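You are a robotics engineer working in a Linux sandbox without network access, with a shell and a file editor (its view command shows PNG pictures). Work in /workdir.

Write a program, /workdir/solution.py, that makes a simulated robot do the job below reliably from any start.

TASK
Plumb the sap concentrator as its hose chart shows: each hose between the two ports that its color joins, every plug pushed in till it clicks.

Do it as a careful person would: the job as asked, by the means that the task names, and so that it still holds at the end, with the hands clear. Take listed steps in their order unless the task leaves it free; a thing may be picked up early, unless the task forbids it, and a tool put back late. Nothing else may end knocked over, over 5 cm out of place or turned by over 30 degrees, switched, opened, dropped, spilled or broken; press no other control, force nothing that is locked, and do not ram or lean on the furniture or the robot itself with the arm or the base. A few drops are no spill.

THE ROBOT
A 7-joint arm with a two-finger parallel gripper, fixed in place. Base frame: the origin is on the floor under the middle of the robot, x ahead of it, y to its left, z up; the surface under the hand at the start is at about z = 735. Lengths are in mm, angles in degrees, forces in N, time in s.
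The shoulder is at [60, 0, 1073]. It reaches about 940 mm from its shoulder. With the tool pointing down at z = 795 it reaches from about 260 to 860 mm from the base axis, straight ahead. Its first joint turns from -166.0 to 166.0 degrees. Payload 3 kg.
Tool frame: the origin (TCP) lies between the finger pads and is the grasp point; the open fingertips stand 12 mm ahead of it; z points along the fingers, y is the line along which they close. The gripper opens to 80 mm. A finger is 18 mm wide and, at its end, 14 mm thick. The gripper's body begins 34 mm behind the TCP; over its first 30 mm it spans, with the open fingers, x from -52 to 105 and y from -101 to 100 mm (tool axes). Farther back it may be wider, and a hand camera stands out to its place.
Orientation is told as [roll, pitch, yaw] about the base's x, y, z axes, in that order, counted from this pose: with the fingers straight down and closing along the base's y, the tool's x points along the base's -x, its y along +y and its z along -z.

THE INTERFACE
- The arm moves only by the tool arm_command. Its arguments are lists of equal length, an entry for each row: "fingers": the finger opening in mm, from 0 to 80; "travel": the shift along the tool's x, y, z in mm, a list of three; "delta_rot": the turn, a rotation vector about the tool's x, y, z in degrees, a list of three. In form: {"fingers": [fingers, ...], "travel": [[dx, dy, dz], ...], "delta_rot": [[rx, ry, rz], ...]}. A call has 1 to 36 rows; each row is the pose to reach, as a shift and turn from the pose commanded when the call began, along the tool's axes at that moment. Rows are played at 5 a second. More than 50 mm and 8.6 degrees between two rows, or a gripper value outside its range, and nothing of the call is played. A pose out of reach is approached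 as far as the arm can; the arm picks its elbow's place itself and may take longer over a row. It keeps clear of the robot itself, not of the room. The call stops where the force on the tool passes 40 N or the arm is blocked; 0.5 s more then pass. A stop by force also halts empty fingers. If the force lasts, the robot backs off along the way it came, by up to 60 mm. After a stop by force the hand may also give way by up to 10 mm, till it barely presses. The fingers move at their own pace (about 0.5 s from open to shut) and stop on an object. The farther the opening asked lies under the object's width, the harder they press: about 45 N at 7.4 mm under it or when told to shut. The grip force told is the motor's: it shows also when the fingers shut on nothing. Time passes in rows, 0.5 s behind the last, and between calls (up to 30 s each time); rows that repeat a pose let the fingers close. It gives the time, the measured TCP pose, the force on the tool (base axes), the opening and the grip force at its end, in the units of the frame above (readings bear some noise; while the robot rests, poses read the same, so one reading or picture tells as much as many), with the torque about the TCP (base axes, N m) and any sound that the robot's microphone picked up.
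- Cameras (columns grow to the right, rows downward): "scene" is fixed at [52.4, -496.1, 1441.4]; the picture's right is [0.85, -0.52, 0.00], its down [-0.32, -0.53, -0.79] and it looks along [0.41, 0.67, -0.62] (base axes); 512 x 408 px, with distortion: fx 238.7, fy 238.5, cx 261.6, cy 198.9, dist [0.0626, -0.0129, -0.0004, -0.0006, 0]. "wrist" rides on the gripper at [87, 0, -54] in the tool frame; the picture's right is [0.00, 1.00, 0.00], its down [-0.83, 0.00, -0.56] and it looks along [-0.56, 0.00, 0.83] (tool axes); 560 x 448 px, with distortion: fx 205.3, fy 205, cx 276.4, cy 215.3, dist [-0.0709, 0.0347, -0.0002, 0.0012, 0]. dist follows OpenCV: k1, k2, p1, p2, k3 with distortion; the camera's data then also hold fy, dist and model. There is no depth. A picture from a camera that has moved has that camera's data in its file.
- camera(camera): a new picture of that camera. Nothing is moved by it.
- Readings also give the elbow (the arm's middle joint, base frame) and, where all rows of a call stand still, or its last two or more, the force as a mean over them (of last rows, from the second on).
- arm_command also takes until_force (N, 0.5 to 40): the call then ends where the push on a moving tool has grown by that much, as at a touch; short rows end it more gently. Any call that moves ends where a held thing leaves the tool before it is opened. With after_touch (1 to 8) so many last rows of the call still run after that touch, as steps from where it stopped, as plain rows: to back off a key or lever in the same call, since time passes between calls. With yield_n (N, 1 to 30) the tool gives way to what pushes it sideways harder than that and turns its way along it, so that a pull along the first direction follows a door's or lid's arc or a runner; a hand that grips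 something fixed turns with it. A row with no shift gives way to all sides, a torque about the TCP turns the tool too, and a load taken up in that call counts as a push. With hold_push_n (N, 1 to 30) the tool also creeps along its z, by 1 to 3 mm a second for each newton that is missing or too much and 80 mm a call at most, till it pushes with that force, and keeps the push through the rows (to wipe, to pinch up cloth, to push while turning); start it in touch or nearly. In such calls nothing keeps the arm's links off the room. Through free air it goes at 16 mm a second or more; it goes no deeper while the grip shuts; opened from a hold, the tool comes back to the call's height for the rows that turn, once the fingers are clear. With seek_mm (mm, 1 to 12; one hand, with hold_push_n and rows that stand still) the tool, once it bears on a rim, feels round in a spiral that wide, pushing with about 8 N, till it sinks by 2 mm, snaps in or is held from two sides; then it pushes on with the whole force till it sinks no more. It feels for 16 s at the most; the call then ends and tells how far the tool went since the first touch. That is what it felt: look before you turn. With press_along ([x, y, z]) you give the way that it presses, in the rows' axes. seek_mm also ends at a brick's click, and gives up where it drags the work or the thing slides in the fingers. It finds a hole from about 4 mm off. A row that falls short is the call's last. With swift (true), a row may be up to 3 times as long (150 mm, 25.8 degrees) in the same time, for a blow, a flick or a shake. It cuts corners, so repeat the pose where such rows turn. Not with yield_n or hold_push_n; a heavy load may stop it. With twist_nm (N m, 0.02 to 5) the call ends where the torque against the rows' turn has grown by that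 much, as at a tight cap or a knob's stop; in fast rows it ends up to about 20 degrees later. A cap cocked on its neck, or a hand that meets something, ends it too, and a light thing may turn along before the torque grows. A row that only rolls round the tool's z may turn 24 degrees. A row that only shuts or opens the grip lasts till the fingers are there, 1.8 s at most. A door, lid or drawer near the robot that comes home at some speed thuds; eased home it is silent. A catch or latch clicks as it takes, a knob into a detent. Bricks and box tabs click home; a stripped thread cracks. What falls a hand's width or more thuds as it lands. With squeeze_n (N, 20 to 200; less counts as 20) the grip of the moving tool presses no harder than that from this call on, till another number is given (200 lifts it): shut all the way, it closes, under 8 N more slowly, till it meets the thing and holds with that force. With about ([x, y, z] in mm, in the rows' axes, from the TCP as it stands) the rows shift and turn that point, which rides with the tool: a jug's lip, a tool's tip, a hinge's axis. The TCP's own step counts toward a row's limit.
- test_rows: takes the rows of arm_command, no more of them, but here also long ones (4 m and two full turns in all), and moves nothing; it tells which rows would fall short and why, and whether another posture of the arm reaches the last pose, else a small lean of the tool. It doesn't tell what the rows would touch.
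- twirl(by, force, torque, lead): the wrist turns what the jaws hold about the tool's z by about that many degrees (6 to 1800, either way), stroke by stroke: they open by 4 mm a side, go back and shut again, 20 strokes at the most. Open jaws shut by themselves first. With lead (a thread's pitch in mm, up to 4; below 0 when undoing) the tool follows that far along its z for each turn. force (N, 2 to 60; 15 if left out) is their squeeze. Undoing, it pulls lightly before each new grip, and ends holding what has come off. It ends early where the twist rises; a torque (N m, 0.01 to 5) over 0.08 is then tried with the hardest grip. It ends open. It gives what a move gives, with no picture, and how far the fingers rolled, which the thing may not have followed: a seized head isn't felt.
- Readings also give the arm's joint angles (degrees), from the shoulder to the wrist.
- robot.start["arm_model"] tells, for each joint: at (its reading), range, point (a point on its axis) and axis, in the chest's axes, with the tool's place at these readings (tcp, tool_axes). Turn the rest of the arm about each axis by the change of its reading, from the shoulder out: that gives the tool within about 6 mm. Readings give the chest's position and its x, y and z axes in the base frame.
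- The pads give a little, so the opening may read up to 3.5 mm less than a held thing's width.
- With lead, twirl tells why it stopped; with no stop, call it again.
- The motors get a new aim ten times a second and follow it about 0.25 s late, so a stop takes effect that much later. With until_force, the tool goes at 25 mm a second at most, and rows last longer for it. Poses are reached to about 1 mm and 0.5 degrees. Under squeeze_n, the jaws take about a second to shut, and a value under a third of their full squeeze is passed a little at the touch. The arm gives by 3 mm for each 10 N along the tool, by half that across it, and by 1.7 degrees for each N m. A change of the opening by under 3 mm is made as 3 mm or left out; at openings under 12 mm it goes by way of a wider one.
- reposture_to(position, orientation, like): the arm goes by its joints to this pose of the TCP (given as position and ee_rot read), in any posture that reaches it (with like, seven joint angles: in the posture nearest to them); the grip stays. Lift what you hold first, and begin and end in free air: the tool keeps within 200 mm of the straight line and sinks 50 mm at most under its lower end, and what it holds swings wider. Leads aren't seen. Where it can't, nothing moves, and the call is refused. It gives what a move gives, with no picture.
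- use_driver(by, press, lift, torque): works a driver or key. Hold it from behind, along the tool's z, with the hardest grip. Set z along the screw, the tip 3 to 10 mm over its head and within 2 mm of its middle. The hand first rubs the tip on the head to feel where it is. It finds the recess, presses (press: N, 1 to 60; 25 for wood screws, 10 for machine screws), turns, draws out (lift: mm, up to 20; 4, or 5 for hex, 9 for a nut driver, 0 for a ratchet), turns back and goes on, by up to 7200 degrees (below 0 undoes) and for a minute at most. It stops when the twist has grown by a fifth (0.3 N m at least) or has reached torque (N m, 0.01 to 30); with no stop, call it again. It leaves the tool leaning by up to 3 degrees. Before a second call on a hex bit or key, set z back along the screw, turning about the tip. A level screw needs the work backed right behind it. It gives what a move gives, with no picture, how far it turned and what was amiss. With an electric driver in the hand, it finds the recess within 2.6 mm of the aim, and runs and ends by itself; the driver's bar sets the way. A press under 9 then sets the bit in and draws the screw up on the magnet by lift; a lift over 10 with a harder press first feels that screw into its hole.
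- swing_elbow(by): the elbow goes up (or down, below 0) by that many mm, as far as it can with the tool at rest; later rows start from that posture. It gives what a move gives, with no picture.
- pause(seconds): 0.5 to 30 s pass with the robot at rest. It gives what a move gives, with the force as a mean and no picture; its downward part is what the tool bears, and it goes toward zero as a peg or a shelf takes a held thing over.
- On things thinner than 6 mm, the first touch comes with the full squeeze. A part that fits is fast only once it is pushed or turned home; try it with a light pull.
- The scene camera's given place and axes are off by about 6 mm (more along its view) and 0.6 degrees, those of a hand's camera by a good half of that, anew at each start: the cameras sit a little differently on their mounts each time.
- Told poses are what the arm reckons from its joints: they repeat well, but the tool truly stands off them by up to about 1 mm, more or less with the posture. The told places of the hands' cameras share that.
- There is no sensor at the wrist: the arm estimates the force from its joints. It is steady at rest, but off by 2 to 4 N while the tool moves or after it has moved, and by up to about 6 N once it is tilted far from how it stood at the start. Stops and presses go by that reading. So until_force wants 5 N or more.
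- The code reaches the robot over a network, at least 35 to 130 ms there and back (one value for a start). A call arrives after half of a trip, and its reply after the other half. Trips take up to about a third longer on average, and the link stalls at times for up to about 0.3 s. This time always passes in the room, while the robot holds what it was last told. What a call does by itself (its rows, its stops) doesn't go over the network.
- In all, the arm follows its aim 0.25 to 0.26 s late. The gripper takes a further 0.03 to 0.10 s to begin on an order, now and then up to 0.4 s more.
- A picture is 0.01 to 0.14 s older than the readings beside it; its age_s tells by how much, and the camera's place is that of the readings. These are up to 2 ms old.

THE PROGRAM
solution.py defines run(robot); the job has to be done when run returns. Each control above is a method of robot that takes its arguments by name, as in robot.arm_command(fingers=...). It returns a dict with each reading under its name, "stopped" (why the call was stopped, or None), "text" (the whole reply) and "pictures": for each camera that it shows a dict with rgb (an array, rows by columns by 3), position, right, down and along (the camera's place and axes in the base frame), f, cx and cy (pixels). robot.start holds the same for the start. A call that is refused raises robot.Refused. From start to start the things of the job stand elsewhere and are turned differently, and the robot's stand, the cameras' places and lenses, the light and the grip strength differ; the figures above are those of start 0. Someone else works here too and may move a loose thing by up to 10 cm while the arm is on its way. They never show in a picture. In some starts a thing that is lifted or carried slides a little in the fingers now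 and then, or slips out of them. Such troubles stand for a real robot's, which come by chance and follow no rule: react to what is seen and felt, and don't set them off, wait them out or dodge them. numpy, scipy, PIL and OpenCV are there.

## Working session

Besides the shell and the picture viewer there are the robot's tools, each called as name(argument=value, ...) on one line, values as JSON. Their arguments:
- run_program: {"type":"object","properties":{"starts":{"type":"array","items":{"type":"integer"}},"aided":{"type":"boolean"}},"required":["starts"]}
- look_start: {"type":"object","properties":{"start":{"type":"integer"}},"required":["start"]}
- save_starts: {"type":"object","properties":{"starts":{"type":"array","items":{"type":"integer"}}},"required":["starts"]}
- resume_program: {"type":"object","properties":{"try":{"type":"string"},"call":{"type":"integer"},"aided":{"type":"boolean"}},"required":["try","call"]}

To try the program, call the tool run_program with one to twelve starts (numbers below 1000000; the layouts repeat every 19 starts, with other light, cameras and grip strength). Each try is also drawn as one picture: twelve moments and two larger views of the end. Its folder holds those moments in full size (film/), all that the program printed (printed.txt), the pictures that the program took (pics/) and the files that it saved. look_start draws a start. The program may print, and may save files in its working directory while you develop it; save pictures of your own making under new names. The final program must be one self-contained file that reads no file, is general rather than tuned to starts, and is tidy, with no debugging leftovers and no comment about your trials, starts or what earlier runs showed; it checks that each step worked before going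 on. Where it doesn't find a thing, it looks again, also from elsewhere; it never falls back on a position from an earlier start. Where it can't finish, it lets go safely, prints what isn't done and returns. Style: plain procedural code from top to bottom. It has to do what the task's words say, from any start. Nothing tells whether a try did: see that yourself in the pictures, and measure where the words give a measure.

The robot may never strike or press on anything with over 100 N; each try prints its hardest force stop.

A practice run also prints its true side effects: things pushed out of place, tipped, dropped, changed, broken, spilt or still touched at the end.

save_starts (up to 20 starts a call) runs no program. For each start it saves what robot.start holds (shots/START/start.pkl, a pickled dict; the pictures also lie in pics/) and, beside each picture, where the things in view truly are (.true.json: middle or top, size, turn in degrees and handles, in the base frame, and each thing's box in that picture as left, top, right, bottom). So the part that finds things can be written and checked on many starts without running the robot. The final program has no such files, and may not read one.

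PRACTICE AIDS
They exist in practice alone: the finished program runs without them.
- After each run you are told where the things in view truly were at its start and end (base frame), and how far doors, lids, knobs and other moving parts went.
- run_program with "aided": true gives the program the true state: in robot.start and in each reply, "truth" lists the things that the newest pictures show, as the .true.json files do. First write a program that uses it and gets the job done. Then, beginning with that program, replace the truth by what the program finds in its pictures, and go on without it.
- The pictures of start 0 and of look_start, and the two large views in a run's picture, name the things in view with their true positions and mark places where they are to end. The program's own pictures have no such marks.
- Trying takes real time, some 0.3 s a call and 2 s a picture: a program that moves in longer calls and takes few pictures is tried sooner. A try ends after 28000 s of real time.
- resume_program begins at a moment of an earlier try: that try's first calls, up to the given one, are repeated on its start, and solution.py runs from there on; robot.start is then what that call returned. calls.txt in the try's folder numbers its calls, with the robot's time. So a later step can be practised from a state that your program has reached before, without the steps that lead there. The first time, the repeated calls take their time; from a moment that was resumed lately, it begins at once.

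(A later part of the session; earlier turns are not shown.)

```bash
cd /workdir/work/src; cat 00_head.py 10_motion.py 20_camera.py 30_panel.py
```

```text
"""Plumb the sap concentrator as its hose chart shows.

Lengths are in mm, angles in degrees, forces in N. In the panel's frame u runs along the
row of ports as the chart is read, and v leads away from the robot, toward the chart.
"""
from itertools import product
from types import SimpleNamespace

import cv2
import numpy as np
from scipy.ndimage import map_coordinates
from scipy.optimize import least_squares
from scipy.spatial.transform import Rotation

UP = np.array([0.0, 0.0, 1.0])
TOOL_DOWN = np.diag([-1.0, 1.0, -1.0])

TABLE_Z = 735.0
PANEL_HEIGHT = 26.0
PORT_U = np.array([-263, -201, -147, -85, -31, 31, 85, 139, 201, 263], float)
RING_RADII = (4.8, 10.0)
CHART_ROW = (460.0, 210.0)
CHART_LEAN = 15.0
COLOURS = ("white", "yellow", "green", "blue", "red")
REST_SIZE = (624.0, 36.0)
SLOT_U = np.array([-292, -220, -164, -92, -36, 36, 92, 164, 220, 292], float)

# A plug's frame has its origin at the foot of the body, z up the body and y along the hose barb.
# Each part is a cylinder: start, end, radius and how its ends look.
PLUG_BODY = (np.array([0.0, 0.0, 0.0]), np.array([0.0, 0.0, 30.0]), 8.5, "flat")
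PLUG_BARB = (np.array([0.0, 9.0, 12.0]), np.array([0.0, 25.0, 12.0]), 4.0, "hidden")
PLUG_PIN = (np.array([0.0, 0.0, 0.0]), np.array([0.0, 0.0, -16.3]), 3.7, "round")
PIN_LENGTH = 20.0

# How the tool stands to an upright plug: camera opposite the barb, fingers on the flats beside it.
HOLD = np.array([[0.0, -1.0, 0.0], [-1.0, 0.0, 0.0], [0.0, 0.0, -1.0]])
GRIP_HEIGHT = 21.0
TRAVEL_HEIGHT = 85.0
OPENING = 31.0
WRIST_LIMIT = 158.0
# Hoses leave their ports slanting toward the slots already emptied, off the plugs still to be taken.
BARB_BEARING = 128.0
# The line along the panel's top where a loose plug is easiest to take.
LANDING_V = -30.0

# Poses from which the work area is looked over: u, v, height above the panel, yaw and pitch.
LOOKOUTS = ((0, 65, 240, 0, 25), (310, 80, 160, 0, 12), (140, 40, 100, -40, 0),
            (0, 70, 100, 0, 0), (-140, 40, 100, 40, 0), (-310, 80, 160, 0, 12))
CHART_VIEWS = ((0, 20, 420, 0, -20), (0, 60, 400, 0, -25), (-90, 20, 420, -12, -20), (90, 20, 420, 12, -20))
# Upright faces that a plug can be righted against: u, v and the bearing into the face.
WALLS = ([(u, -68, 90) for u in range(-270, 271, 30)]
         + [(side * 369, v, 90 + side * 90) for side in (-1, 1) for v in range(-10, 171, 30)])

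# ---------------------------------------------------------------- moving

def unit(vector):
    return vector / max(np.linalg.norm(vector), 1e-9)


def heading(degrees):
    return np.array([np.cos(np.radians(degrees)), np.sin(np.radians(degrees)), 0.0])


def bearing(vector):
    return np.degrees(np.arctan2(vector[1], vector[0]))


def wrap(degrees):
    return (degrees + 180.0) % 360.0 - 180.0


def turn(vector):
    return Rotation.from_rotvec(vector, degrees=True).as_matrix()


def turn_between(axes, other):
    return Rotation.from_matrix(axes.T @ other).as_rotvec(degrees=True)


def tool_axes(yaw, pitch=0.0, roll=0.0):
    return Rotation.from_euler("xyz", [roll, pitch, yaw], degrees=True).as_matrix() @ TOOL_DOWN


def wrist_angle(place, axes):
    """About how far the arm's last joint stands from the middle of its range at a pose."""
    return wrap(bearing(place) - bearing(-axes[:, 0]) + 45)


def yaw_change(pose, other):
    return wrap(bearing(other[0]) - bearing(pose[0])) + wrist_angle(*pose) - wrist_angle(*other)


def take_reading(job, reply):
    job.reply = reply
    job.clicked = job.clicked or "snap" in str(reply.get("heard"))
    job.at = np.array(reply["position"], float)
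    job.axes = tool_axes(*reply["ee_rot"][::-1])


def reset_aim(job):
    job.aim, job.aim_axes = job.at.copy(), job.axes.copy()


def follow(job, poses, **options):
    """Play a list of poses (place, axes) as rows. Returns False if the arm was stopped or fell short."""
    for first in range(0, len(poses), 36):
        rows = poses[first:first + 36]
        take_reading(job, job.robot.arm_command(
            fingers=[job.fingers] * len(rows),
            travel=[(job.aim_axes.T @ (place - job.aim)).tolist() for place, _ in rows],
            delta_rot=[turn_between(job.aim_axes, axes).tolist() for _, axes in rows], **options))
        if job.reply["stopped"] or "out of reach" in job.reply["text"]:
            reset_aim(job)
            return False
        job.aim, job.aim_axes = rows[-1]
    return True


def straight(job, to, axes, step):
    shift, spin = to - job.aim, turn_between(job.aim_axes, axes)
    count = int(max(1, np.ceil(np.linalg.norm(shift) / step), np.ceil(np.linalg.norm(spin) / 7.5)))
    return [(job.aim + shift * part, job.aim_axes @ turn(spin * part)) for part in np.arange(1, count + 1) / count]


def move(job, to=None, axes=None, fingers=None, step=40.0, within=2.0, **options):
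    """Go straight to a pose and trim what the reading is off by. Returns False if that failed."""
    to = job.aim if to is None else np.asarray(to, float)
    axes = job.aim_axes if axes is None else axes
    job.fingers = job.fingers if fingers is None else float(fingers)
    for _ in range(3):
        if not follow(job, straight(job, to, axes, step) + [(to, axes)], **options):
            return False
        twist = np.linalg.norm(turn_between(job.axes, axes))
        if np.linalg.norm(job.at - to) <= within and twist <= max(within / 3, 0.4):
            break
        reset_aim(job)
    return True


def stand(job, rows, fingers=None, **options):
    """Rows that stay in place: to work the fingers, or to push by force."""
    job.fingers = job.fingers if fingers is None else float(fingers)
    follow(job, [(job.aim, job.aim_axes)] * rows, **options)
    if "hold_push_n" in options:
        reset_aim(job)


def repose(job, u, v, level, yaw, pitch):
    """Go to a pose over the panel with the elbow up, whatever posture the arm has drifted into."""
    to, yaw = on_panel(job.panel, u, v, level), job.panel.yaw + 90 + yaw
    like = [bearing(to), 10, 0, 120, 0, 50 + pitch, wrap(bearing(to) - yaw)]
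    try:
        take_reading(job, job.robot.reposture_to(position=to.tolist(), orientation=[0, pitch, wrap(yaw)], like=like))
        reset_aim(job)
    except job.robot.Refused:
        move(job, to, tool_axes(yaw, pitch))

# ---------------------------------------------------------------- cameras

def view_of(picture, mount=np.zeros(6)):
    """A picture with its camera's pose, corrected by the mount's shift and turn."""
    told = np.array([picture["right"], picture["down"], picture["along"]], float)
    return SimpleNamespace(
        picture=picture, rgb=picture["rgb"], layers={}, place=np.array(picture["position"]) + mount[:3] @ told,
        axes=turn(mount[3:]) @ told, dist=np.array(picture["dist"], float),
        focal=np.array([picture["f"], picture["fy"]]), middle=np.array([picture["cx"], picture["cy"]]))


def look(job):
    return view_of(job.robot.camera(camera="wrist")["pictures"]["wrist"], job.mount)


def project(view, points):
    local = (np.asarray(points, float) - view.place) @ view.axes.T
    depth = np.maximum(local[..., 2], 1e-3)
    x, y = local[..., 0] / depth, local[..., 1] / depth
    k1, k2, p1, p2, k3 = view.dist
    r2 = np.minimum(x * x + y * y, 4.0)
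    gain = 1 + r2 * (k1 + r2 * (k2 + r2 * k3))
    flat = np.stack([x * gain + 2 * p1 * x * y + p2 * (r2 + 2 * x * x),
                     y * gain + 2 * p2 * x * y + p1 * (r2 + 2 * y * y)], -1)
    return np.where((r2 < 4.0)[..., None], flat * view.focal + view.middle, -1e4)


def in_sight(view, points):
    """Whether points fall into the part of the hand camera's picture that the hand leaves free."""
    pixels = project(view, points)
    return ((pixels > 3) & (pixels < [view.rgb.shape[1] - 4, 0.62 * len(view.rgb)])).all(-1)


def plane_grid(origin, across, along, half_across, half_along, step):
    """Points on a plane: columns follow `across`, rows follow `along`."""
    columns = np.arange(-round(half_across / step), round(half_across / step) + 1) * step
    rows = np.arange(-round(half_along / step), round(half_along / step) + 1) * step
    return origin + columns[None, :, None] * across + rows[:, None, None] * along


def sample(view, grid, image=None):
    pixels = project(view, grid).astype(np.float32)
    return cv2.remap(view.rgb if image is None else image, pixels[..., 0], pixels[..., 1], cv2.INTER_LINEAR)


def colour_masks(rgb):
    hue, sat, val = np.moveaxis(cv2.cvtColor(rgb, cv2.COLOR_RGB2HSV).astype(int), -1, 0)
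    hue, lit = 2 * hue, val > 50
    return {"red": lit & (sat > 130) & ((hue < 10) | (hue > 340)),
            "yellow": lit & (sat > 130) & (hue > 38) & (hue < 65),
            "green": lit & (sat > 100) & (hue > 95) & (hue < 160),
            "blue": lit & (sat > 120) & (hue > 200) & (hue < 240),
            "panel": (sat > 30) & (val < 170) & (hue > 100) & (hue < 190)}


# ---------------------------------------------------------------- the port panel

def guess_panel(views):
    """Rough middle and direction of the port row: a green strip with coloured hoses behind it."""
    step = 5.0
    grid = plane_grid((TABLE_Z + 20) * UP, heading(0), heading(90), 1000, 1000, step)
    size, mid = len(grid), len(grid) // 2
    maps = {}
    for view in views:
        for name, mask in colour_masks(sample(view, grid)).items():
            maps[name] = np.maximum(maps.get(name, 0), mask.astype(np.float32))
    best = (-1.0, None, None)
    for yaw in range(-180, 180, 4):
        matrix = cv2.getRotationMatrix2D((mid, mid), yaw, 1)
        turned = {name: cv2.warpAffine(mask, matrix, (size, size)) for name, mask in maps.items()}
        score = 2 * np.roll(cv2.blur(turned["panel"], (116, 12)), 4, 0)
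        for name, u in (("yellow", -128), ("green", 0), ("blue", 128), ("red", 256)):
            share = np.roll(cv2.blur(turned[name], (20, 24)), (-24, -round(u / step)), (0, 1))
            score += np.minimum(share / 0.1, 1) * (share < 0.6)
        score[:mid + 50] = score[:, :mid - 80] = score[:, mid + 80:] = 0
        row, column = np.unravel_index(score.argmax(), score.shape)
        if score.max() > best[0]:
            middle = step * ((column - mid) * heading(yaw) + (row - mid) * heading(yaw + 90))
            best = (score.max(), middle + (TABLE_Z + PANEL_HEIGHT) * UP, float(yaw))
    return best[1:]


def panel_at(middle, yaw):
    u, v = heading(yaw), heading(yaw + 90)
    return SimpleNamespace(middle=middle, yaw=yaw, u=u, v=v, ports=middle + PORT_U[:, None] * u)


def on_panel(panel, u, v, height):
    return panel.middle + u * panel.u + v * panel.v + height * UP


def ring_match(view, grid, step):
    """How much each place of a level grid looks like a port's ring, with the places."""
    half = round(13 / step)
    radius = np.hypot(*np.mgrid[-half:half + 1, -half:half + 1]) * step
    ring = ((radius > RING_RADII[0]) & (radius < RING_RADII[1])).astype(np.float32)
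    grey = sample(view, grid, view.rgb.mean(2).astype(np.float32))
    match = cv2.matchTemplate(grey, cv2.GaussianBlur(ring, (0, 0), max(0.8, 0.7 / step)), cv2.TM_CCOEFF_NORMED)
    return np.nan_to_num(match), grid[half:-half, half:-half]


def find_port_row(view, middle, yaw):
    """The row of ten rings near a guess, or None."""
    step = 1.5
    match, places = ring_match(view, plane_grid(middle, heading(yaw), heading(yaw + 90), 440, 180, step), step)
    match = cv2.GaussianBlur(cv2.dilate(np.clip(match, 0, 1) ** 2, np.ones((3, 3))), (0, 0), 1)
    best = (0.0, None, None)
    for scale in np.arange(0.96, 1.041, 0.01):
        for skew in np.arange(-20, 20.1, 0.5):
            shifts = np.rint(scale * PORT_U[:, None] * heading(skew)[1::-1] / step).astype(int)
            score = sum(np.roll(match, tuple(-shift), (0, 1)) for shift in shifts) / len(shifts)
            if score.max() > best[0]:
                best = (score.max(), places[np.unravel_index(score.argmax(), score.shape)], yaw + skew)
    return panel_at(*best[1:]) if best[0] > 0.3 else None


def peak_offset(before, peak, after):
    return (before - after) / (2 * min(before + after - 2 * peak, -1e-9))


def find_ring(view, near, reach):
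    """The middle of the ring within `reach` of a place, or None."""
    step = 0.5
    match, places = ring_match(view, plane_grid(near, heading(0), heading(90), 13 + reach, 13 + reach, step), step)
    row, column = np.unravel_index(match.argmax(), match.shape)
    if match.max() < 0.85 or min(row, column) == 0 or max(row, column) == len(match) - 1:
        return None
    return places[row, column] + step * np.array([peak_offset(*match[row, column - 1:column + 2]),
                                                  peak_offset(*match[row - 1:row + 2, column]), 0])


def calibrate(job, pictures):
    """Fit the panel's pose and the hand camera's mount to the rings seen from several sides."""
    fit = np.r_[job.mount, job.panel.middle, job.panel.yaw]
    for reach in (12, 4):
        seen = []
        for picture in pictures:
            view = view_of(picture, fit[:6])
            rings = {k: find_ring(view, port, reach) for k, port in enumerate(panel_at(fit[6:9], fit[9]).ports)}
            found = [k for k in rings if rings[k] is not None]
            if found:
                seen.append((picture, found, project(view, [rings[k] for k in found])))
        if len(seen) < 3:
            return False

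        def misfit(x):
            ports = panel_at(x[6:9], x[9]).ports
            errors = [(project(view_of(picture, x[:6]), ports[found]) - pixels).ravel() for picture, found, pixels in seen]
            return np.concatenate(errors + [x[:3] / 10, x[3:6], [(x[8] - TABLE_Z - PANEL_HEIGHT) / 1.5]])

        result = least_squares(misfit, fit, loss="soft_l1", f_scale=0.4)
        fit = result.x
    job.mount, job.panel = fit[:6], panel_at(fit[6:9], fit[9])
    return len(result.fun) > 40 and np.median(np.abs(result.fun)) < 0.5
```

```bash
cd /workdir/work/src; cat 40_plugs.py 50_survey.py 60_hand.py
```

```text
# ---------------------------------------------------------------- seeing plugs

def ramp(value, low, high):
    return np.clip((value - low) / (high - low), 0, 1)


def shades(rgb):
    """Blueness, redness and brightness as logarithms, which shadows change little."""
    red, green, blue = np.moveaxis(np.log(cv2.GaussianBlur(rgb.astype(np.float32), (0, 0), 0.6) + 4), -1, 0)
    return blue - (red + green) / 2, red - green, (red + green + blue) / 3


def tint(rgb, colour):
    """How surely each pixel has a colour, from 0 to 1."""
    blue, red, light = shades(rgb)
    tests = {"red": [ramp(red + 0.55 * blue, 0.1, 0.45), ramp(red, 0.2, 0.6)],
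             "yellow": [ramp(-blue - 1.5 * red, 0.15, 0.75), ramp(red, -0.25, -0.05)],
             "green": [ramp(-red - 0.8 * blue, 0.18, 0.5), ramp(-red, 0.05, 0.3)],
             "blue": [ramp(blue, 0.03, 0.35), ramp(-red, 0.0, 0.15)],
             "white": [ramp(-np.abs(blue + 0.08), -0.4, -0.2), ramp(-np.abs(red), -0.2, -0.1), ramp(light, 3.6, 4.2)],
             "brass": [ramp(-blue, 0.45, 1.0), ramp(-blue - 1.5 * red, 0.1, 0.4), ramp(red, -0.1, 0.05)]}
    return np.min(tests[colour] + [ramp(light, 2.4, 3.0)], 0).astype(np.float32)


def evidence(view, colour):
    """Layers for fitting a part: its colour, then what has to change across its outline."""
    if colour not in view.layers:
        own = tint(view.rgb, colour)
        blue, red, light = shades(view.rgb)
        view.layers[colour] = np.dstack([own, blue / 0.25, red / 0.2, light / 0.9] if colour == "white" else [own, own])
    return view.layers[colour]


def outline(eye, start, end, radius, ends):
    """Points on the silhouettes of cylinders, in pairs that face each other, with their outward normals."""
    axis = (end - start) / np.linalg.norm(end - start, axis=-1, keepdims=True)
    sight = (start + end) / 2 - eye
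    sight /= np.linalg.norm(sight, axis=-1, keepdims=True)
    side = np.cross(axis, sight)
    side /= np.linalg.norm(side, axis=-1, keepdims=True) + 1e-9
    onward = np.cross(sight, side)
    count = int(np.linalg.norm(end[0] - start[0]) / 4)
    points = [start + (end - start) * (k + 0.5) / count + sign * radius * side for k in range(count) for sign in (1, -1)]
    normals = [side, -side] * count
    squash = 1.0 if ends == "round" else np.abs((axis * sight).sum(-1, keepdims=True))
    for cap, sign in {"flat": ((start, -1), (end, 1)), "round": ((end, 1),), "hidden": ()}[ends]:
        for across in (0.85, -0.85, 0.55, -0.55, 0.2, -0.2):
            out = sign * np.sqrt(1 - across ** 2)
            points.append(cap + radius * (across * side + out * squash * onward))
            normal = across * squash * side + out * onward
            normals.append(normal / np.linalg.norm(normal, axis=-1, keepdims=True))
    return np.stack(points, 1), np.stack(normals, 1)


def part_score(view, layers, feet, axes, part, margin):
    """How well a part of a plug shows in a view, for many poses at once."""
    start, end = feet + axes @ part[0], feet + axes @ part[1]
    points, normals = outline(view.place, start, end, *part[2:])
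    inner, outer = (sample(view, points + sign * margin * normals, layers) for sign in (-1, 1))
    change = inner[..., 1:] - outer[..., 1:]
    edge = change[..., 0] if change.shape[-1] == 1 else np.tanh(1.5 * np.linalg.norm(change, axis=-1))
    core = sample(view, points / 2 + (start + end)[:, None] / 4, layers)[..., 0]
    support = inner[..., 0] * edge * (0.4 + 0.6 * core)
    return 0.3 * support.mean(1) + 0.7 * np.minimum(support[:, ::2], support[:, 1::2]).mean(1)


def plug_scorer(views, colour, pin):
    """A function that rates poses of a plug by how well they fit the views."""
    layers = [(evidence(view, colour), evidence(view, "brass")) for view in views]

    def score(feet, axes, margin, barb=True):
        total = 0.0
        for view, (own, brass) in zip(views, layers):
            total += 0.65 * part_score(view, own, feet, axes, PLUG_BODY, margin)
            if barb:
                total += 0.35 * part_score(view, own, feet, axes, PLUG_BARB, margin)
            if pin:
                total += 0.45 * part_score(view, brass, feet, axes, PLUG_PIN, margin)
        return total / len(views)
    return score


def refine_plug(score, foot, axes, shift, spin, rounds=12, count=200):
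    """Climb to the best pose nearby, where shifts and turns of about these sizes are to be expected."""
    random = np.random.default_rng(0)
    mean, spread = np.zeros(6), np.eye(6)

    def poses(tries):
        turned = turn(tries[:, 3:] * spin) @ axes
        return foot + 12 * (axes[:, 2] - turned[:, :, 2]) + tries[:, :3] * shift, turned

    for margin in np.linspace(2.6, 1.2, rounds):
        tries = random.multivariate_normal(mean, spread, count)
        scores = score(*poses(tries), margin) - 0.005 * (tries ** 2).sum(1)
        best = tries[np.argsort(-scores)[:count // 8]]
        spread = 0.3 * spread + 0.7 * (best - mean).T @ (best - mean) / len(best)
        mean = best.mean(0)
    feet, turned = poses(mean[None])
    return SimpleNamespace(foot=feet[0], axes=turned[0], score=float(score(feet, turned, 1.5)[0]))


def landmark_mask(view, colour):
    """What gives a loose plug away: its body, or the brass pin of a white one. The yellow hose is too long for a pin."""
    if colour != "white":
        return tint(view.rgb, colour)
    brass = tint(view.rgb, "brass")
    _, blobs, boxes, _ = cv2.connectedComponentsWithStats((brass > 0.4).astype(np.uint8))
    long = np.hypot(boxes[:, 2], boxes[:, 3]) > 45 * view.focal[0] / (view.place[2] - TABLE_Z - PANEL_HEIGHT)
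    return brass * ~cv2.dilate((long[blobs] & (blobs > 0)).astype(np.uint8), np.ones((5, 5))).astype(bool)


def likely_places(views, colour, grid, taken, apart, count):
    """The places of a grid where the views agree best on such a landmark, away from the plugs at `taken`."""
    votes = []
    for view in views:
        blur = (2.7 if colour == "white" else 4.7) * view.focal[0] / (view.place[2] - TABLE_Z)
        vote = sample(view, grid, cv2.GaussianBlur(landmark_mask(view, colour), (0, 0), blur))
        votes.append(np.where(in_sight(view, grid), vote, np.nan).ravel())
    seen = np.isfinite(votes).sum(0)
    votes = np.nan_to_num(np.sort(votes, 0))
    agreement = (seen > 1) * (votes[0] + votes[1] + 2 * votes.sum(0) / np.maximum(seen, 1)) / 4
    places, chosen = grid.reshape(-1, 3), []
    for foot in taken:
        agreement[np.linalg.norm(places - foot - 15 * UP, axis=1) < 20] = 0
    while len(chosen) < count and agreement.max() > 0.1:
        chosen.append(places[agreement.argmax()])
        agreement[np.linalg.norm(places - chosen[-1], axis=1) < apart] = 0
    return chosen


def search_plug(views, colour, grid, taken):
    """The best pose of a plug anywhere on a grid of places, however it lies, or None."""
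    score = plug_scorer(views, colour, pin=True)
    anchor = np.array([0.0, 0.0, -10.0 if colour == "white" else 15.0])
    places = likely_places(views, colour, grid, taken, 6, 40)
    turns = Rotation.random(500, random_state=0).as_matrix()
    rolls = turn(np.outer(np.arange(0, 360, 15), UP))
    starts = []
    for place in places:
        scores = score(place - turns @ anchor, turns, 3.0, barb=False)
        starts += [(scores[k], place - turns[k] @ anchor, turns[k]) for k in np.argsort(-scores)[:2]]
    found = []
    for _, foot, axes in sorted(starts, key=lambda start: -start[0])[:10]:
        rough = refine_plug(lambda *pose: score(*pose, barb=False), foot, axes, (3, 3, 3), (12, 12, 12), rounds=6)
        for flip, foot in ((np.eye(3), rough.foot), (np.diag([-1, 1, -1]), rough.foot + 30 * rough.axes[:, 2])):
            choices = rough.axes @ flip @ rolls
            scores = score(np.tile(foot, (len(rolls), 1)), choices, 2.0)
            found.append((scores.max(), foot, choices[scores.argmax()]))
    found = [refine_plug(score, foot, axes, (2, 2, 2), (8, 8, 8)) for _, foot, axes in sorted(found, key=lambda f: -f[0])[:4]]
    return max(found, key=lambda plug: plug.score, default=None)


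# ---------------------------------------------------------------- the chart and the hose rest

def read_chart(view, panel):
    """The two ports of each colour, from the dots on the chart's dark band, or None."""
    step = 2.0
    upward = np.cos(np.radians(CHART_LEAN)) * UP + np.sin(np.radians(CHART_LEAN)) * panel.v
    grid = plane_grid(on_panel(panel, 0, *CHART_ROW), panel.u, upward, 340, 60, step)
    light = sample(view, grid, shades(view.rgb)[2])
    bright = ramp(light - np.percentile(light, 85), -0.7, -0.15)
    dots = np.array([sample(view, grid, tint(view.rgb, colour)) * (bright if colour == "white" else 1)
                     for colour in COLOURS] + [bright], np.float32)
    dots = np.array([cv2.GaussianBlur(layer, (0, 0), 1.5) for layer in dots])
    beside = (np.roll(dots[-1], 11, 1) + np.roll(dots[-1], -11, 1)) / 2
    best = (-np.inf, None)
    for scale in np.arange(0.84, 1.04, 0.01):
        shifts = np.rint(scale * PORT_U / step).astype(int)
        row = np.array([np.roll(dots[:-1] - beside, -shift, 2) for shift in shifts])
        score = np.sort(row, 0)[-2:].sum((0, 1)) + row.max(1).sum(0)
        if score.max() > best[0]:
            best = (score.max(), row[(..., *np.unravel_index(score.argmax(), score.shape))])
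    wiring = {colour: np.flatnonzero(best[1].argmax(1) == k).tolist() for k, colour in enumerate(COLOURS)}
    return wiring if all(len(ports) == 2 for ports in wiring.values()) and best[1].max(1).min() > 0 else None


def find_rest(views, panel):
    """The wooden bar that holds the plugs, or None."""
    step = 2.0
    length, width = np.rint(np.array(REST_SIZE) / step).astype(int)
    bar = np.pad(np.ones((width + 2, length), np.float32), 10)
    bar = bar / bar.sum() - (1 - bar) / (1 - bar).sum()
    middle = on_panel(panel, 0, 70, -PANEL_HEIGHT / 2)
    grid = plane_grid(middle, panel.u, panel.v, 500, 240, step)
    seen = np.array([in_sight(view, grid) for view in views])
    redness = np.array([sample(view, grid, shades(view.rgb)[1]) for view in views])
    redness = np.where(redness > 0.55, 0.15, np.clip(redness, 0, 0.35))
    redness = ((redness * seen).sum(0) / np.maximum(seen.sum(0), 1)).astype(np.float32)
    centre = np.array(redness.shape[::-1]) // 2
    best = (0.0, None, None)
    for skew in np.arange(-30, 30.1, 0.5):
        turned = cv2.warpAffine(redness, cv2.getRotationMatrix2D(centre.tolist(), skew, 1), redness.shape[::-1])
        _, score, _, corner = cv2.minMaxLoc(cv2.matchTemplate(turned, bar, cv2.TM_CCORR))
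        if score > best[0]:
            best = (score, step * (corner + (np.array(bar.shape[::-1]) - 1) / 2 - centre), panel.yaw + skew)
    score, offset, yaw = best
    if score < 0.08:
        return None
    u, v = heading(yaw), heading(yaw + 90)
    middle = middle + offset[0] * u + offset[1] * v + PANEL_HEIGHT / 2 * UP
    return SimpleNamespace(middle=middle, yaw=yaw, u=u, v=v)


def plugs_in_rest(views, rest):
    """The plugs that stand in the rest's slots. Their pattern also tells best where the rest ends."""
    step, reach = 2.0, 60
    grid = plane_grid(rest.middle, rest.u, rest.v, SLOT_U[-1] + step * reach, 4, step)
    feet, line = grid.reshape(-1, 3), grid[len(grid) // 2]
    axes = np.tile(turn(rest.yaw * UP), (len(feet), 1, 1))
    weights = np.array([in_sight(view, feet + 15 * UP) / np.linalg.norm(feet - view.place, axis=1) ** 4 for view in views])
    scores = np.array([[plug_scorer([view], colour, pin=False)(feet, axes, 2.5, barb=False) for view in views] for colour in COLOURS])
    scores = ((scores * weights).sum(1) / np.maximum(weights.sum(0), 1e-15)).reshape(len(COLOURS), *grid.shape[:2]).max(1)
    slots = np.rint((SLOT_U - SLOT_U[0]) / step).astype(int)
    shift = max(range(2 * reach + 1), key=lambda k: scores[:, slots + k].max(0).sum() - 0.002 * abs(k - reach))
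    rest.middle = line[slots + shift].mean(0)
    scores = cv2.dilate(scores, np.ones((1, 5)))
    return [SimpleNamespace(colour=COLOURS[scores[:, k].argmax()], foot=line[k], score=scores[:, k].max())
            for k in slots + shift if scores[:, k].max() > 0.2]


def empty_ports(views, panel):
    """The ports whose whole ring and open hole show in some view."""
    return [k for k, port in enumerate(panel.ports) if any(find_ring(view, port, 4) is not None for view in views)]


# ---------------------------------------------------------------- picking and plugging

def height(job, place):
    return place[2] - job.panel.middle[2]


def at_height(job, place, level):
    return np.r_[place[:2], job.panel.middle[2] + level]


def square_to_panel(job, yaw=0.0, pitch=0.0):
    return tool_axes(job.panel.yaw + 90 + yaw, pitch)


def in_panel_frame(job, places):
    offset = places - job.panel.middle
    return offset @ job.panel.u, offset @ job.panel.v


def port_at(job, place):
    distances = np.linalg.norm(job.panel.ports - place, axis=1)
    return int(distances.argmin()) if distances.min() < 10 else None


def holds_plug(job):
    return job.fingers == 0 and 12.5 < job.reply["width"] < 20


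def guard(job):
    """A held plug is carried gently, in case its hose catches on something."""
    return {"until_force": 18} if holds_plug(job) else {}


def rise(job):
    return height(job, job.at) > TRAVEL_HEIGHT - 8 or move(job, at_height(job, job.at, TRAVEL_HEIGHT), step=25, within=5, **guard(job))


def travel(job, to, axes, fingers=None):
    """Cross over everything on the table, the wrist turning the way that its joint allows. Returns False if that failed."""
    if not rise(job):
        return False
    swing = yaw_change((job.aim, job.aim_axes), (to, axes))
    halfway = (job.aim + to) / 2, tool_axes(bearing(-job.aim_axes[:, 0]) + swing / 2)
    if abs(swing) > 150 and not move(job, *halfway, fingers, within=10, **guard(job)):
        return False
    return move(job, to, axes, fingers, **guard(job))


def let_go(job):
    stand(job, 3, OPENING)
    reset_aim(job)
    move(job, job.at - 35 * job.axes[:, 2], step=20, within=8)


def put_down(job):
    """Lay a plug that found no hole on the panel's label strip, and open the fingers."""
    if holds_plug(job):
        u = np.clip(in_panel_frame(job, job.at)[0], PORT_U[0], PORT_U[-1])
        travel(job, on_panel(job.panel, u, LANDING_V, TRAVEL_HEIGHT), job.aim_axes)
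        move(job, at_height(job, job.at, 15), step=10, until_force=7)
    let_go(job)


def look_from_above(job, place):
    """A picture with the camera over a place, the hand staying short of the pipes behind."""
    back = min(75.0, 170 - in_panel_frame(job, place)[1])
    travel(job, at_height(job, place + back * job.panel.v, TRAVEL_HEIGHT + 10), square_to_panel(job), OPENING)
    return look(job)


def fit_standing(view, colour, foot, yaw):
    """The pose of a plug that stands in a hole near a place, seen from above."""
    score = plug_scorer([view], colour, pin=False)
    body = refine_plug(lambda *pose: score(*pose, barb=False), foot, turn(yaw * UP), (6, 6, 0.3), (1.5, 1.5, 0))
    skews = np.arange(-180, 180, 5)
    choices = body.axes @ turn(np.outer(skews, UP))
    scores = score(np.tile(body.foot, (len(skews), 1)), choices, 1.5) - 0.02 * np.abs(skews) / 90
    return refine_plug(score, body.foot, choices[scores.argmax()], (1, 1, 0.1), (1, 1, 5), rounds=8)


def fit_in_hole(views, colour, foot, axes):
    """The pose of a plug in or on a hole, seen from several sides. It counts as seated unless raised fits clearly better."""
    score = plug_scorer(views, colour, pin=False)
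    seated = refine_plug(score, foot, axes, (2, 2, 0.3), (1, 1, 2), rounds=8)
    raised = max((refine_plug(score, foot + lift * UP, axes, (3, 3, 3), (5, 5, 4), rounds=8) for lift in (5, 11, 17)),
                 key=lambda plug: plug.score)
    return raised if raised.foot[2] > foot[2] + 2.5 and raised.score > seated.score + 0.04 else seated


def approach_standing(job, colour, hole):
    """Measure a plug that stands in a hole and hover over it. Returns its pose, or None if it isn't there."""
    above = look_from_above(job, hole)
    plug = fit_standing(above, colour, hole, job.panel.yaw)
    if plug.score < 0.2:
        return None
    travel(job, at_height(job, plug.foot, TRAVEL_HEIGHT - 5), upright_grasp(plug))
    aslant = look(job)
    plug = fit_in_hole([above, aslant], colour, plug.foot, plug.axes)
    still_there = plug_scorer([aslant], colour, pin=False)(plug.foot[None], plug.axes[None], 2.0, barb=False)[0] > 0.12
    return plug if still_there and plug.score > 0.25 else None


def upright_grasp(plug):
    """The tool's axes for taking an upright plug by the flats beside its barb."""
    axes = turn((bearing(plug.axes[:, 1]) - 90) * UP) @ HOLD
    return axes if abs(wrist_angle(plug.foot, axes)) < WRIST_LIMIT else turn(180 * UP) @ axes


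def brush_off(job, top):
    """Sweep the shut fingers in just above a plug's top, so that no hose is left lying on it."""
    over, aside = top + 14.5 * UP, 30 * heading(job.panel.yaw + BARB_BEARING - 90)
    move(job, over + aside, fingers=3, within=0.6, until_force=12)
    move(job, over, within=0.6, until_force=12)
    stand(job, 3, OPENING)


def grip(job, to, axes, aside=np.zeros(3)):
    """Slide the open fingers down to a pose, last of all in from aside, and shut them. Returns whether they hold a plug."""
    lead = min(35.0, np.linalg.norm(job.at - to))
    move(job, to + aside - lead * axes[:, 2], axes, OPENING, step=20, within=0.6, until_force=15)
    if not move(job, to + aside, axes, step=15, within=1.5, until_force=9) and np.linalg.norm(job.at - to - aside) > 4:
        return False
    if aside.any():
        move(job, job.aim - aside, until_force=9)
    stand(job, 4, 0)
    return holds_plug(job)


def draw_out(job):
    """Lift a held plug out of its hole, giving way sideways so that its pin doesn't bind."""
    drawn = move(job, job.at - 26 * job.axes[:, 2], step=9, within=12, yield_n=2)
    reset_aim(job)
    return drawn and holds_plug(job)


def pick(job, colour, hole):
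    """Take a standing plug out of a hole. Returns how it sits in the fingers (tool frame), or None."""
    job.standing = [plug for plug in job.standing if np.linalg.norm(plug.foot - hole) > 1]
    plug = approach_standing(job, colour, hole)
    if plug is None:
        job.note("not there", True)
        return None
    axes = upright_grasp(plug)
    job.note(f"pick {colour} s{plug.score:.2f} yaw {wrap(bearing(plug.axes[:, 1]) - 90 - job.panel.yaw):.0f} h{height(job, plug.foot):.0f}", height(job, plug.foot) > 2)
    if job.snagged:
        brush_off(job, plug.foot + plug.axes @ PLUG_BODY[1])
        job.snagged = False
    if grip(job, plug.foot + GRIP_HEIGHT * plug.axes[:, 2], axes):
        hold = SimpleNamespace(foot=(job.at[2] - plug.foot[2]) * UP, axes=axes.T @ turn((bearing(plug.axes[:, 1]) - 90) * UP))
        if draw_out(job):
            return hold
    job.note("pick failed", True)
    let_go(job)
    return None


def plug_in_hand(job, view, colour, hold):
    """How the held plug sits in the fingers now. One picture doesn't tell how deep: that stays as given."""
    score = plug_scorer([view], colour, pin=True)
    return refine_plug(lambda feet, turned, margin: score(job.at + feet @ job.axes.T, job.axes @ turned, margin, barb=False),
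                       hold.foot, hold.axes, (4, 1.5, 0), (0.5, 2, 0))


def pin_depth(job, hold):
    """How far the held plug's pin reaches below the top of the panel and the rest."""
    return PIN_LENGTH - height(job, job.at + job.axes @ hold.foot)


def find_hole(job, colour, hold, hole, axes):
    """Carry the held plug to a hole and feel its pin in. Returns whether it went in."""
    job.clicked = False
    if not travel(job, at_height(job, hole, TRAVEL_HEIGHT), axes):
        job.note("snag", True)
        return False
    for _ in range(4):
        if not holds_plug(job):
            break
        seen = plug_in_hand(job, look(job), colour, hold)
        job.note_held(colour, seen, hold.foot)
        touch = hole - axes @ (seen.foot - PIN_LENGTH * seen.axes[:, 2])
        move(job, touch + 20 * UP, axes, step=20, within=0.5)
        if move(job, touch + 3 * UP, step=10, within=0.5, until_force=7) and holds_plug(job):
            stand(job, 2, hold_push_n=10 if port_at(job, hole) is None else 30, seek_mm=4)
            if job.clicked or pin_depth(job, hold) > PIN_LENGTH + 8:
                return job.clicked
            if "it sank" in job.reply["text"] or pin_depth(job, hold) > 4:
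                return True
        job.note("missed", True)
        hold = SimpleNamespace(foot=hold.foot - pin_depth(job, hold) * UP, axes=hold.axes)
        reset_aim(job)
        rise(job)
    job.note("lost", True)
    return False


def rock_in(job):
    """Push on while circling the plug's top a little, which frees a pin that binds."""
    arm, poses = height(job, job.at) + 4, []
    for tilt in [2.0 * heading(angle) for angle in range(0, 1080, 45)] + [np.zeros(3)]:
        axes = job.axes @ turn(tilt)
        poses.append((job.at + arm * (job.axes[:, 2] - axes[:, 2]), axes))
    follow(job, poses, hold_push_n=30, yield_n=2)
    reset_aim(job)


def push_home(job):
    """Push a plug whose pin is in its port till it clicks. Returns whether it did."""
    for harder in (False, False, True):
        if job.clicked or not holds_plug(job):
            break
        if harder:
            follow(job, straight(job, job.aim - 18 * UP, job.aim_axes, 1.5))
        else:
            rock_in(job)
    return job.clicked


def plug_in(job, colour, hold, hole, axes):
    """Set the held plug into a slot, or push it home in a port, and let go. Returns False if its pin didn't get in."""
    if not find_hole(job, colour, hold, hole, axes):
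        return False
    port = port_at(job, hole)
    if port is not None and push_home(job):
        job.connected.add(port)
    job.note(f"port {port} {job.clicked} d{pin_depth(job, hold):.1f}", not job.clicked and port is not None)
    let_go(job)
    return True
```

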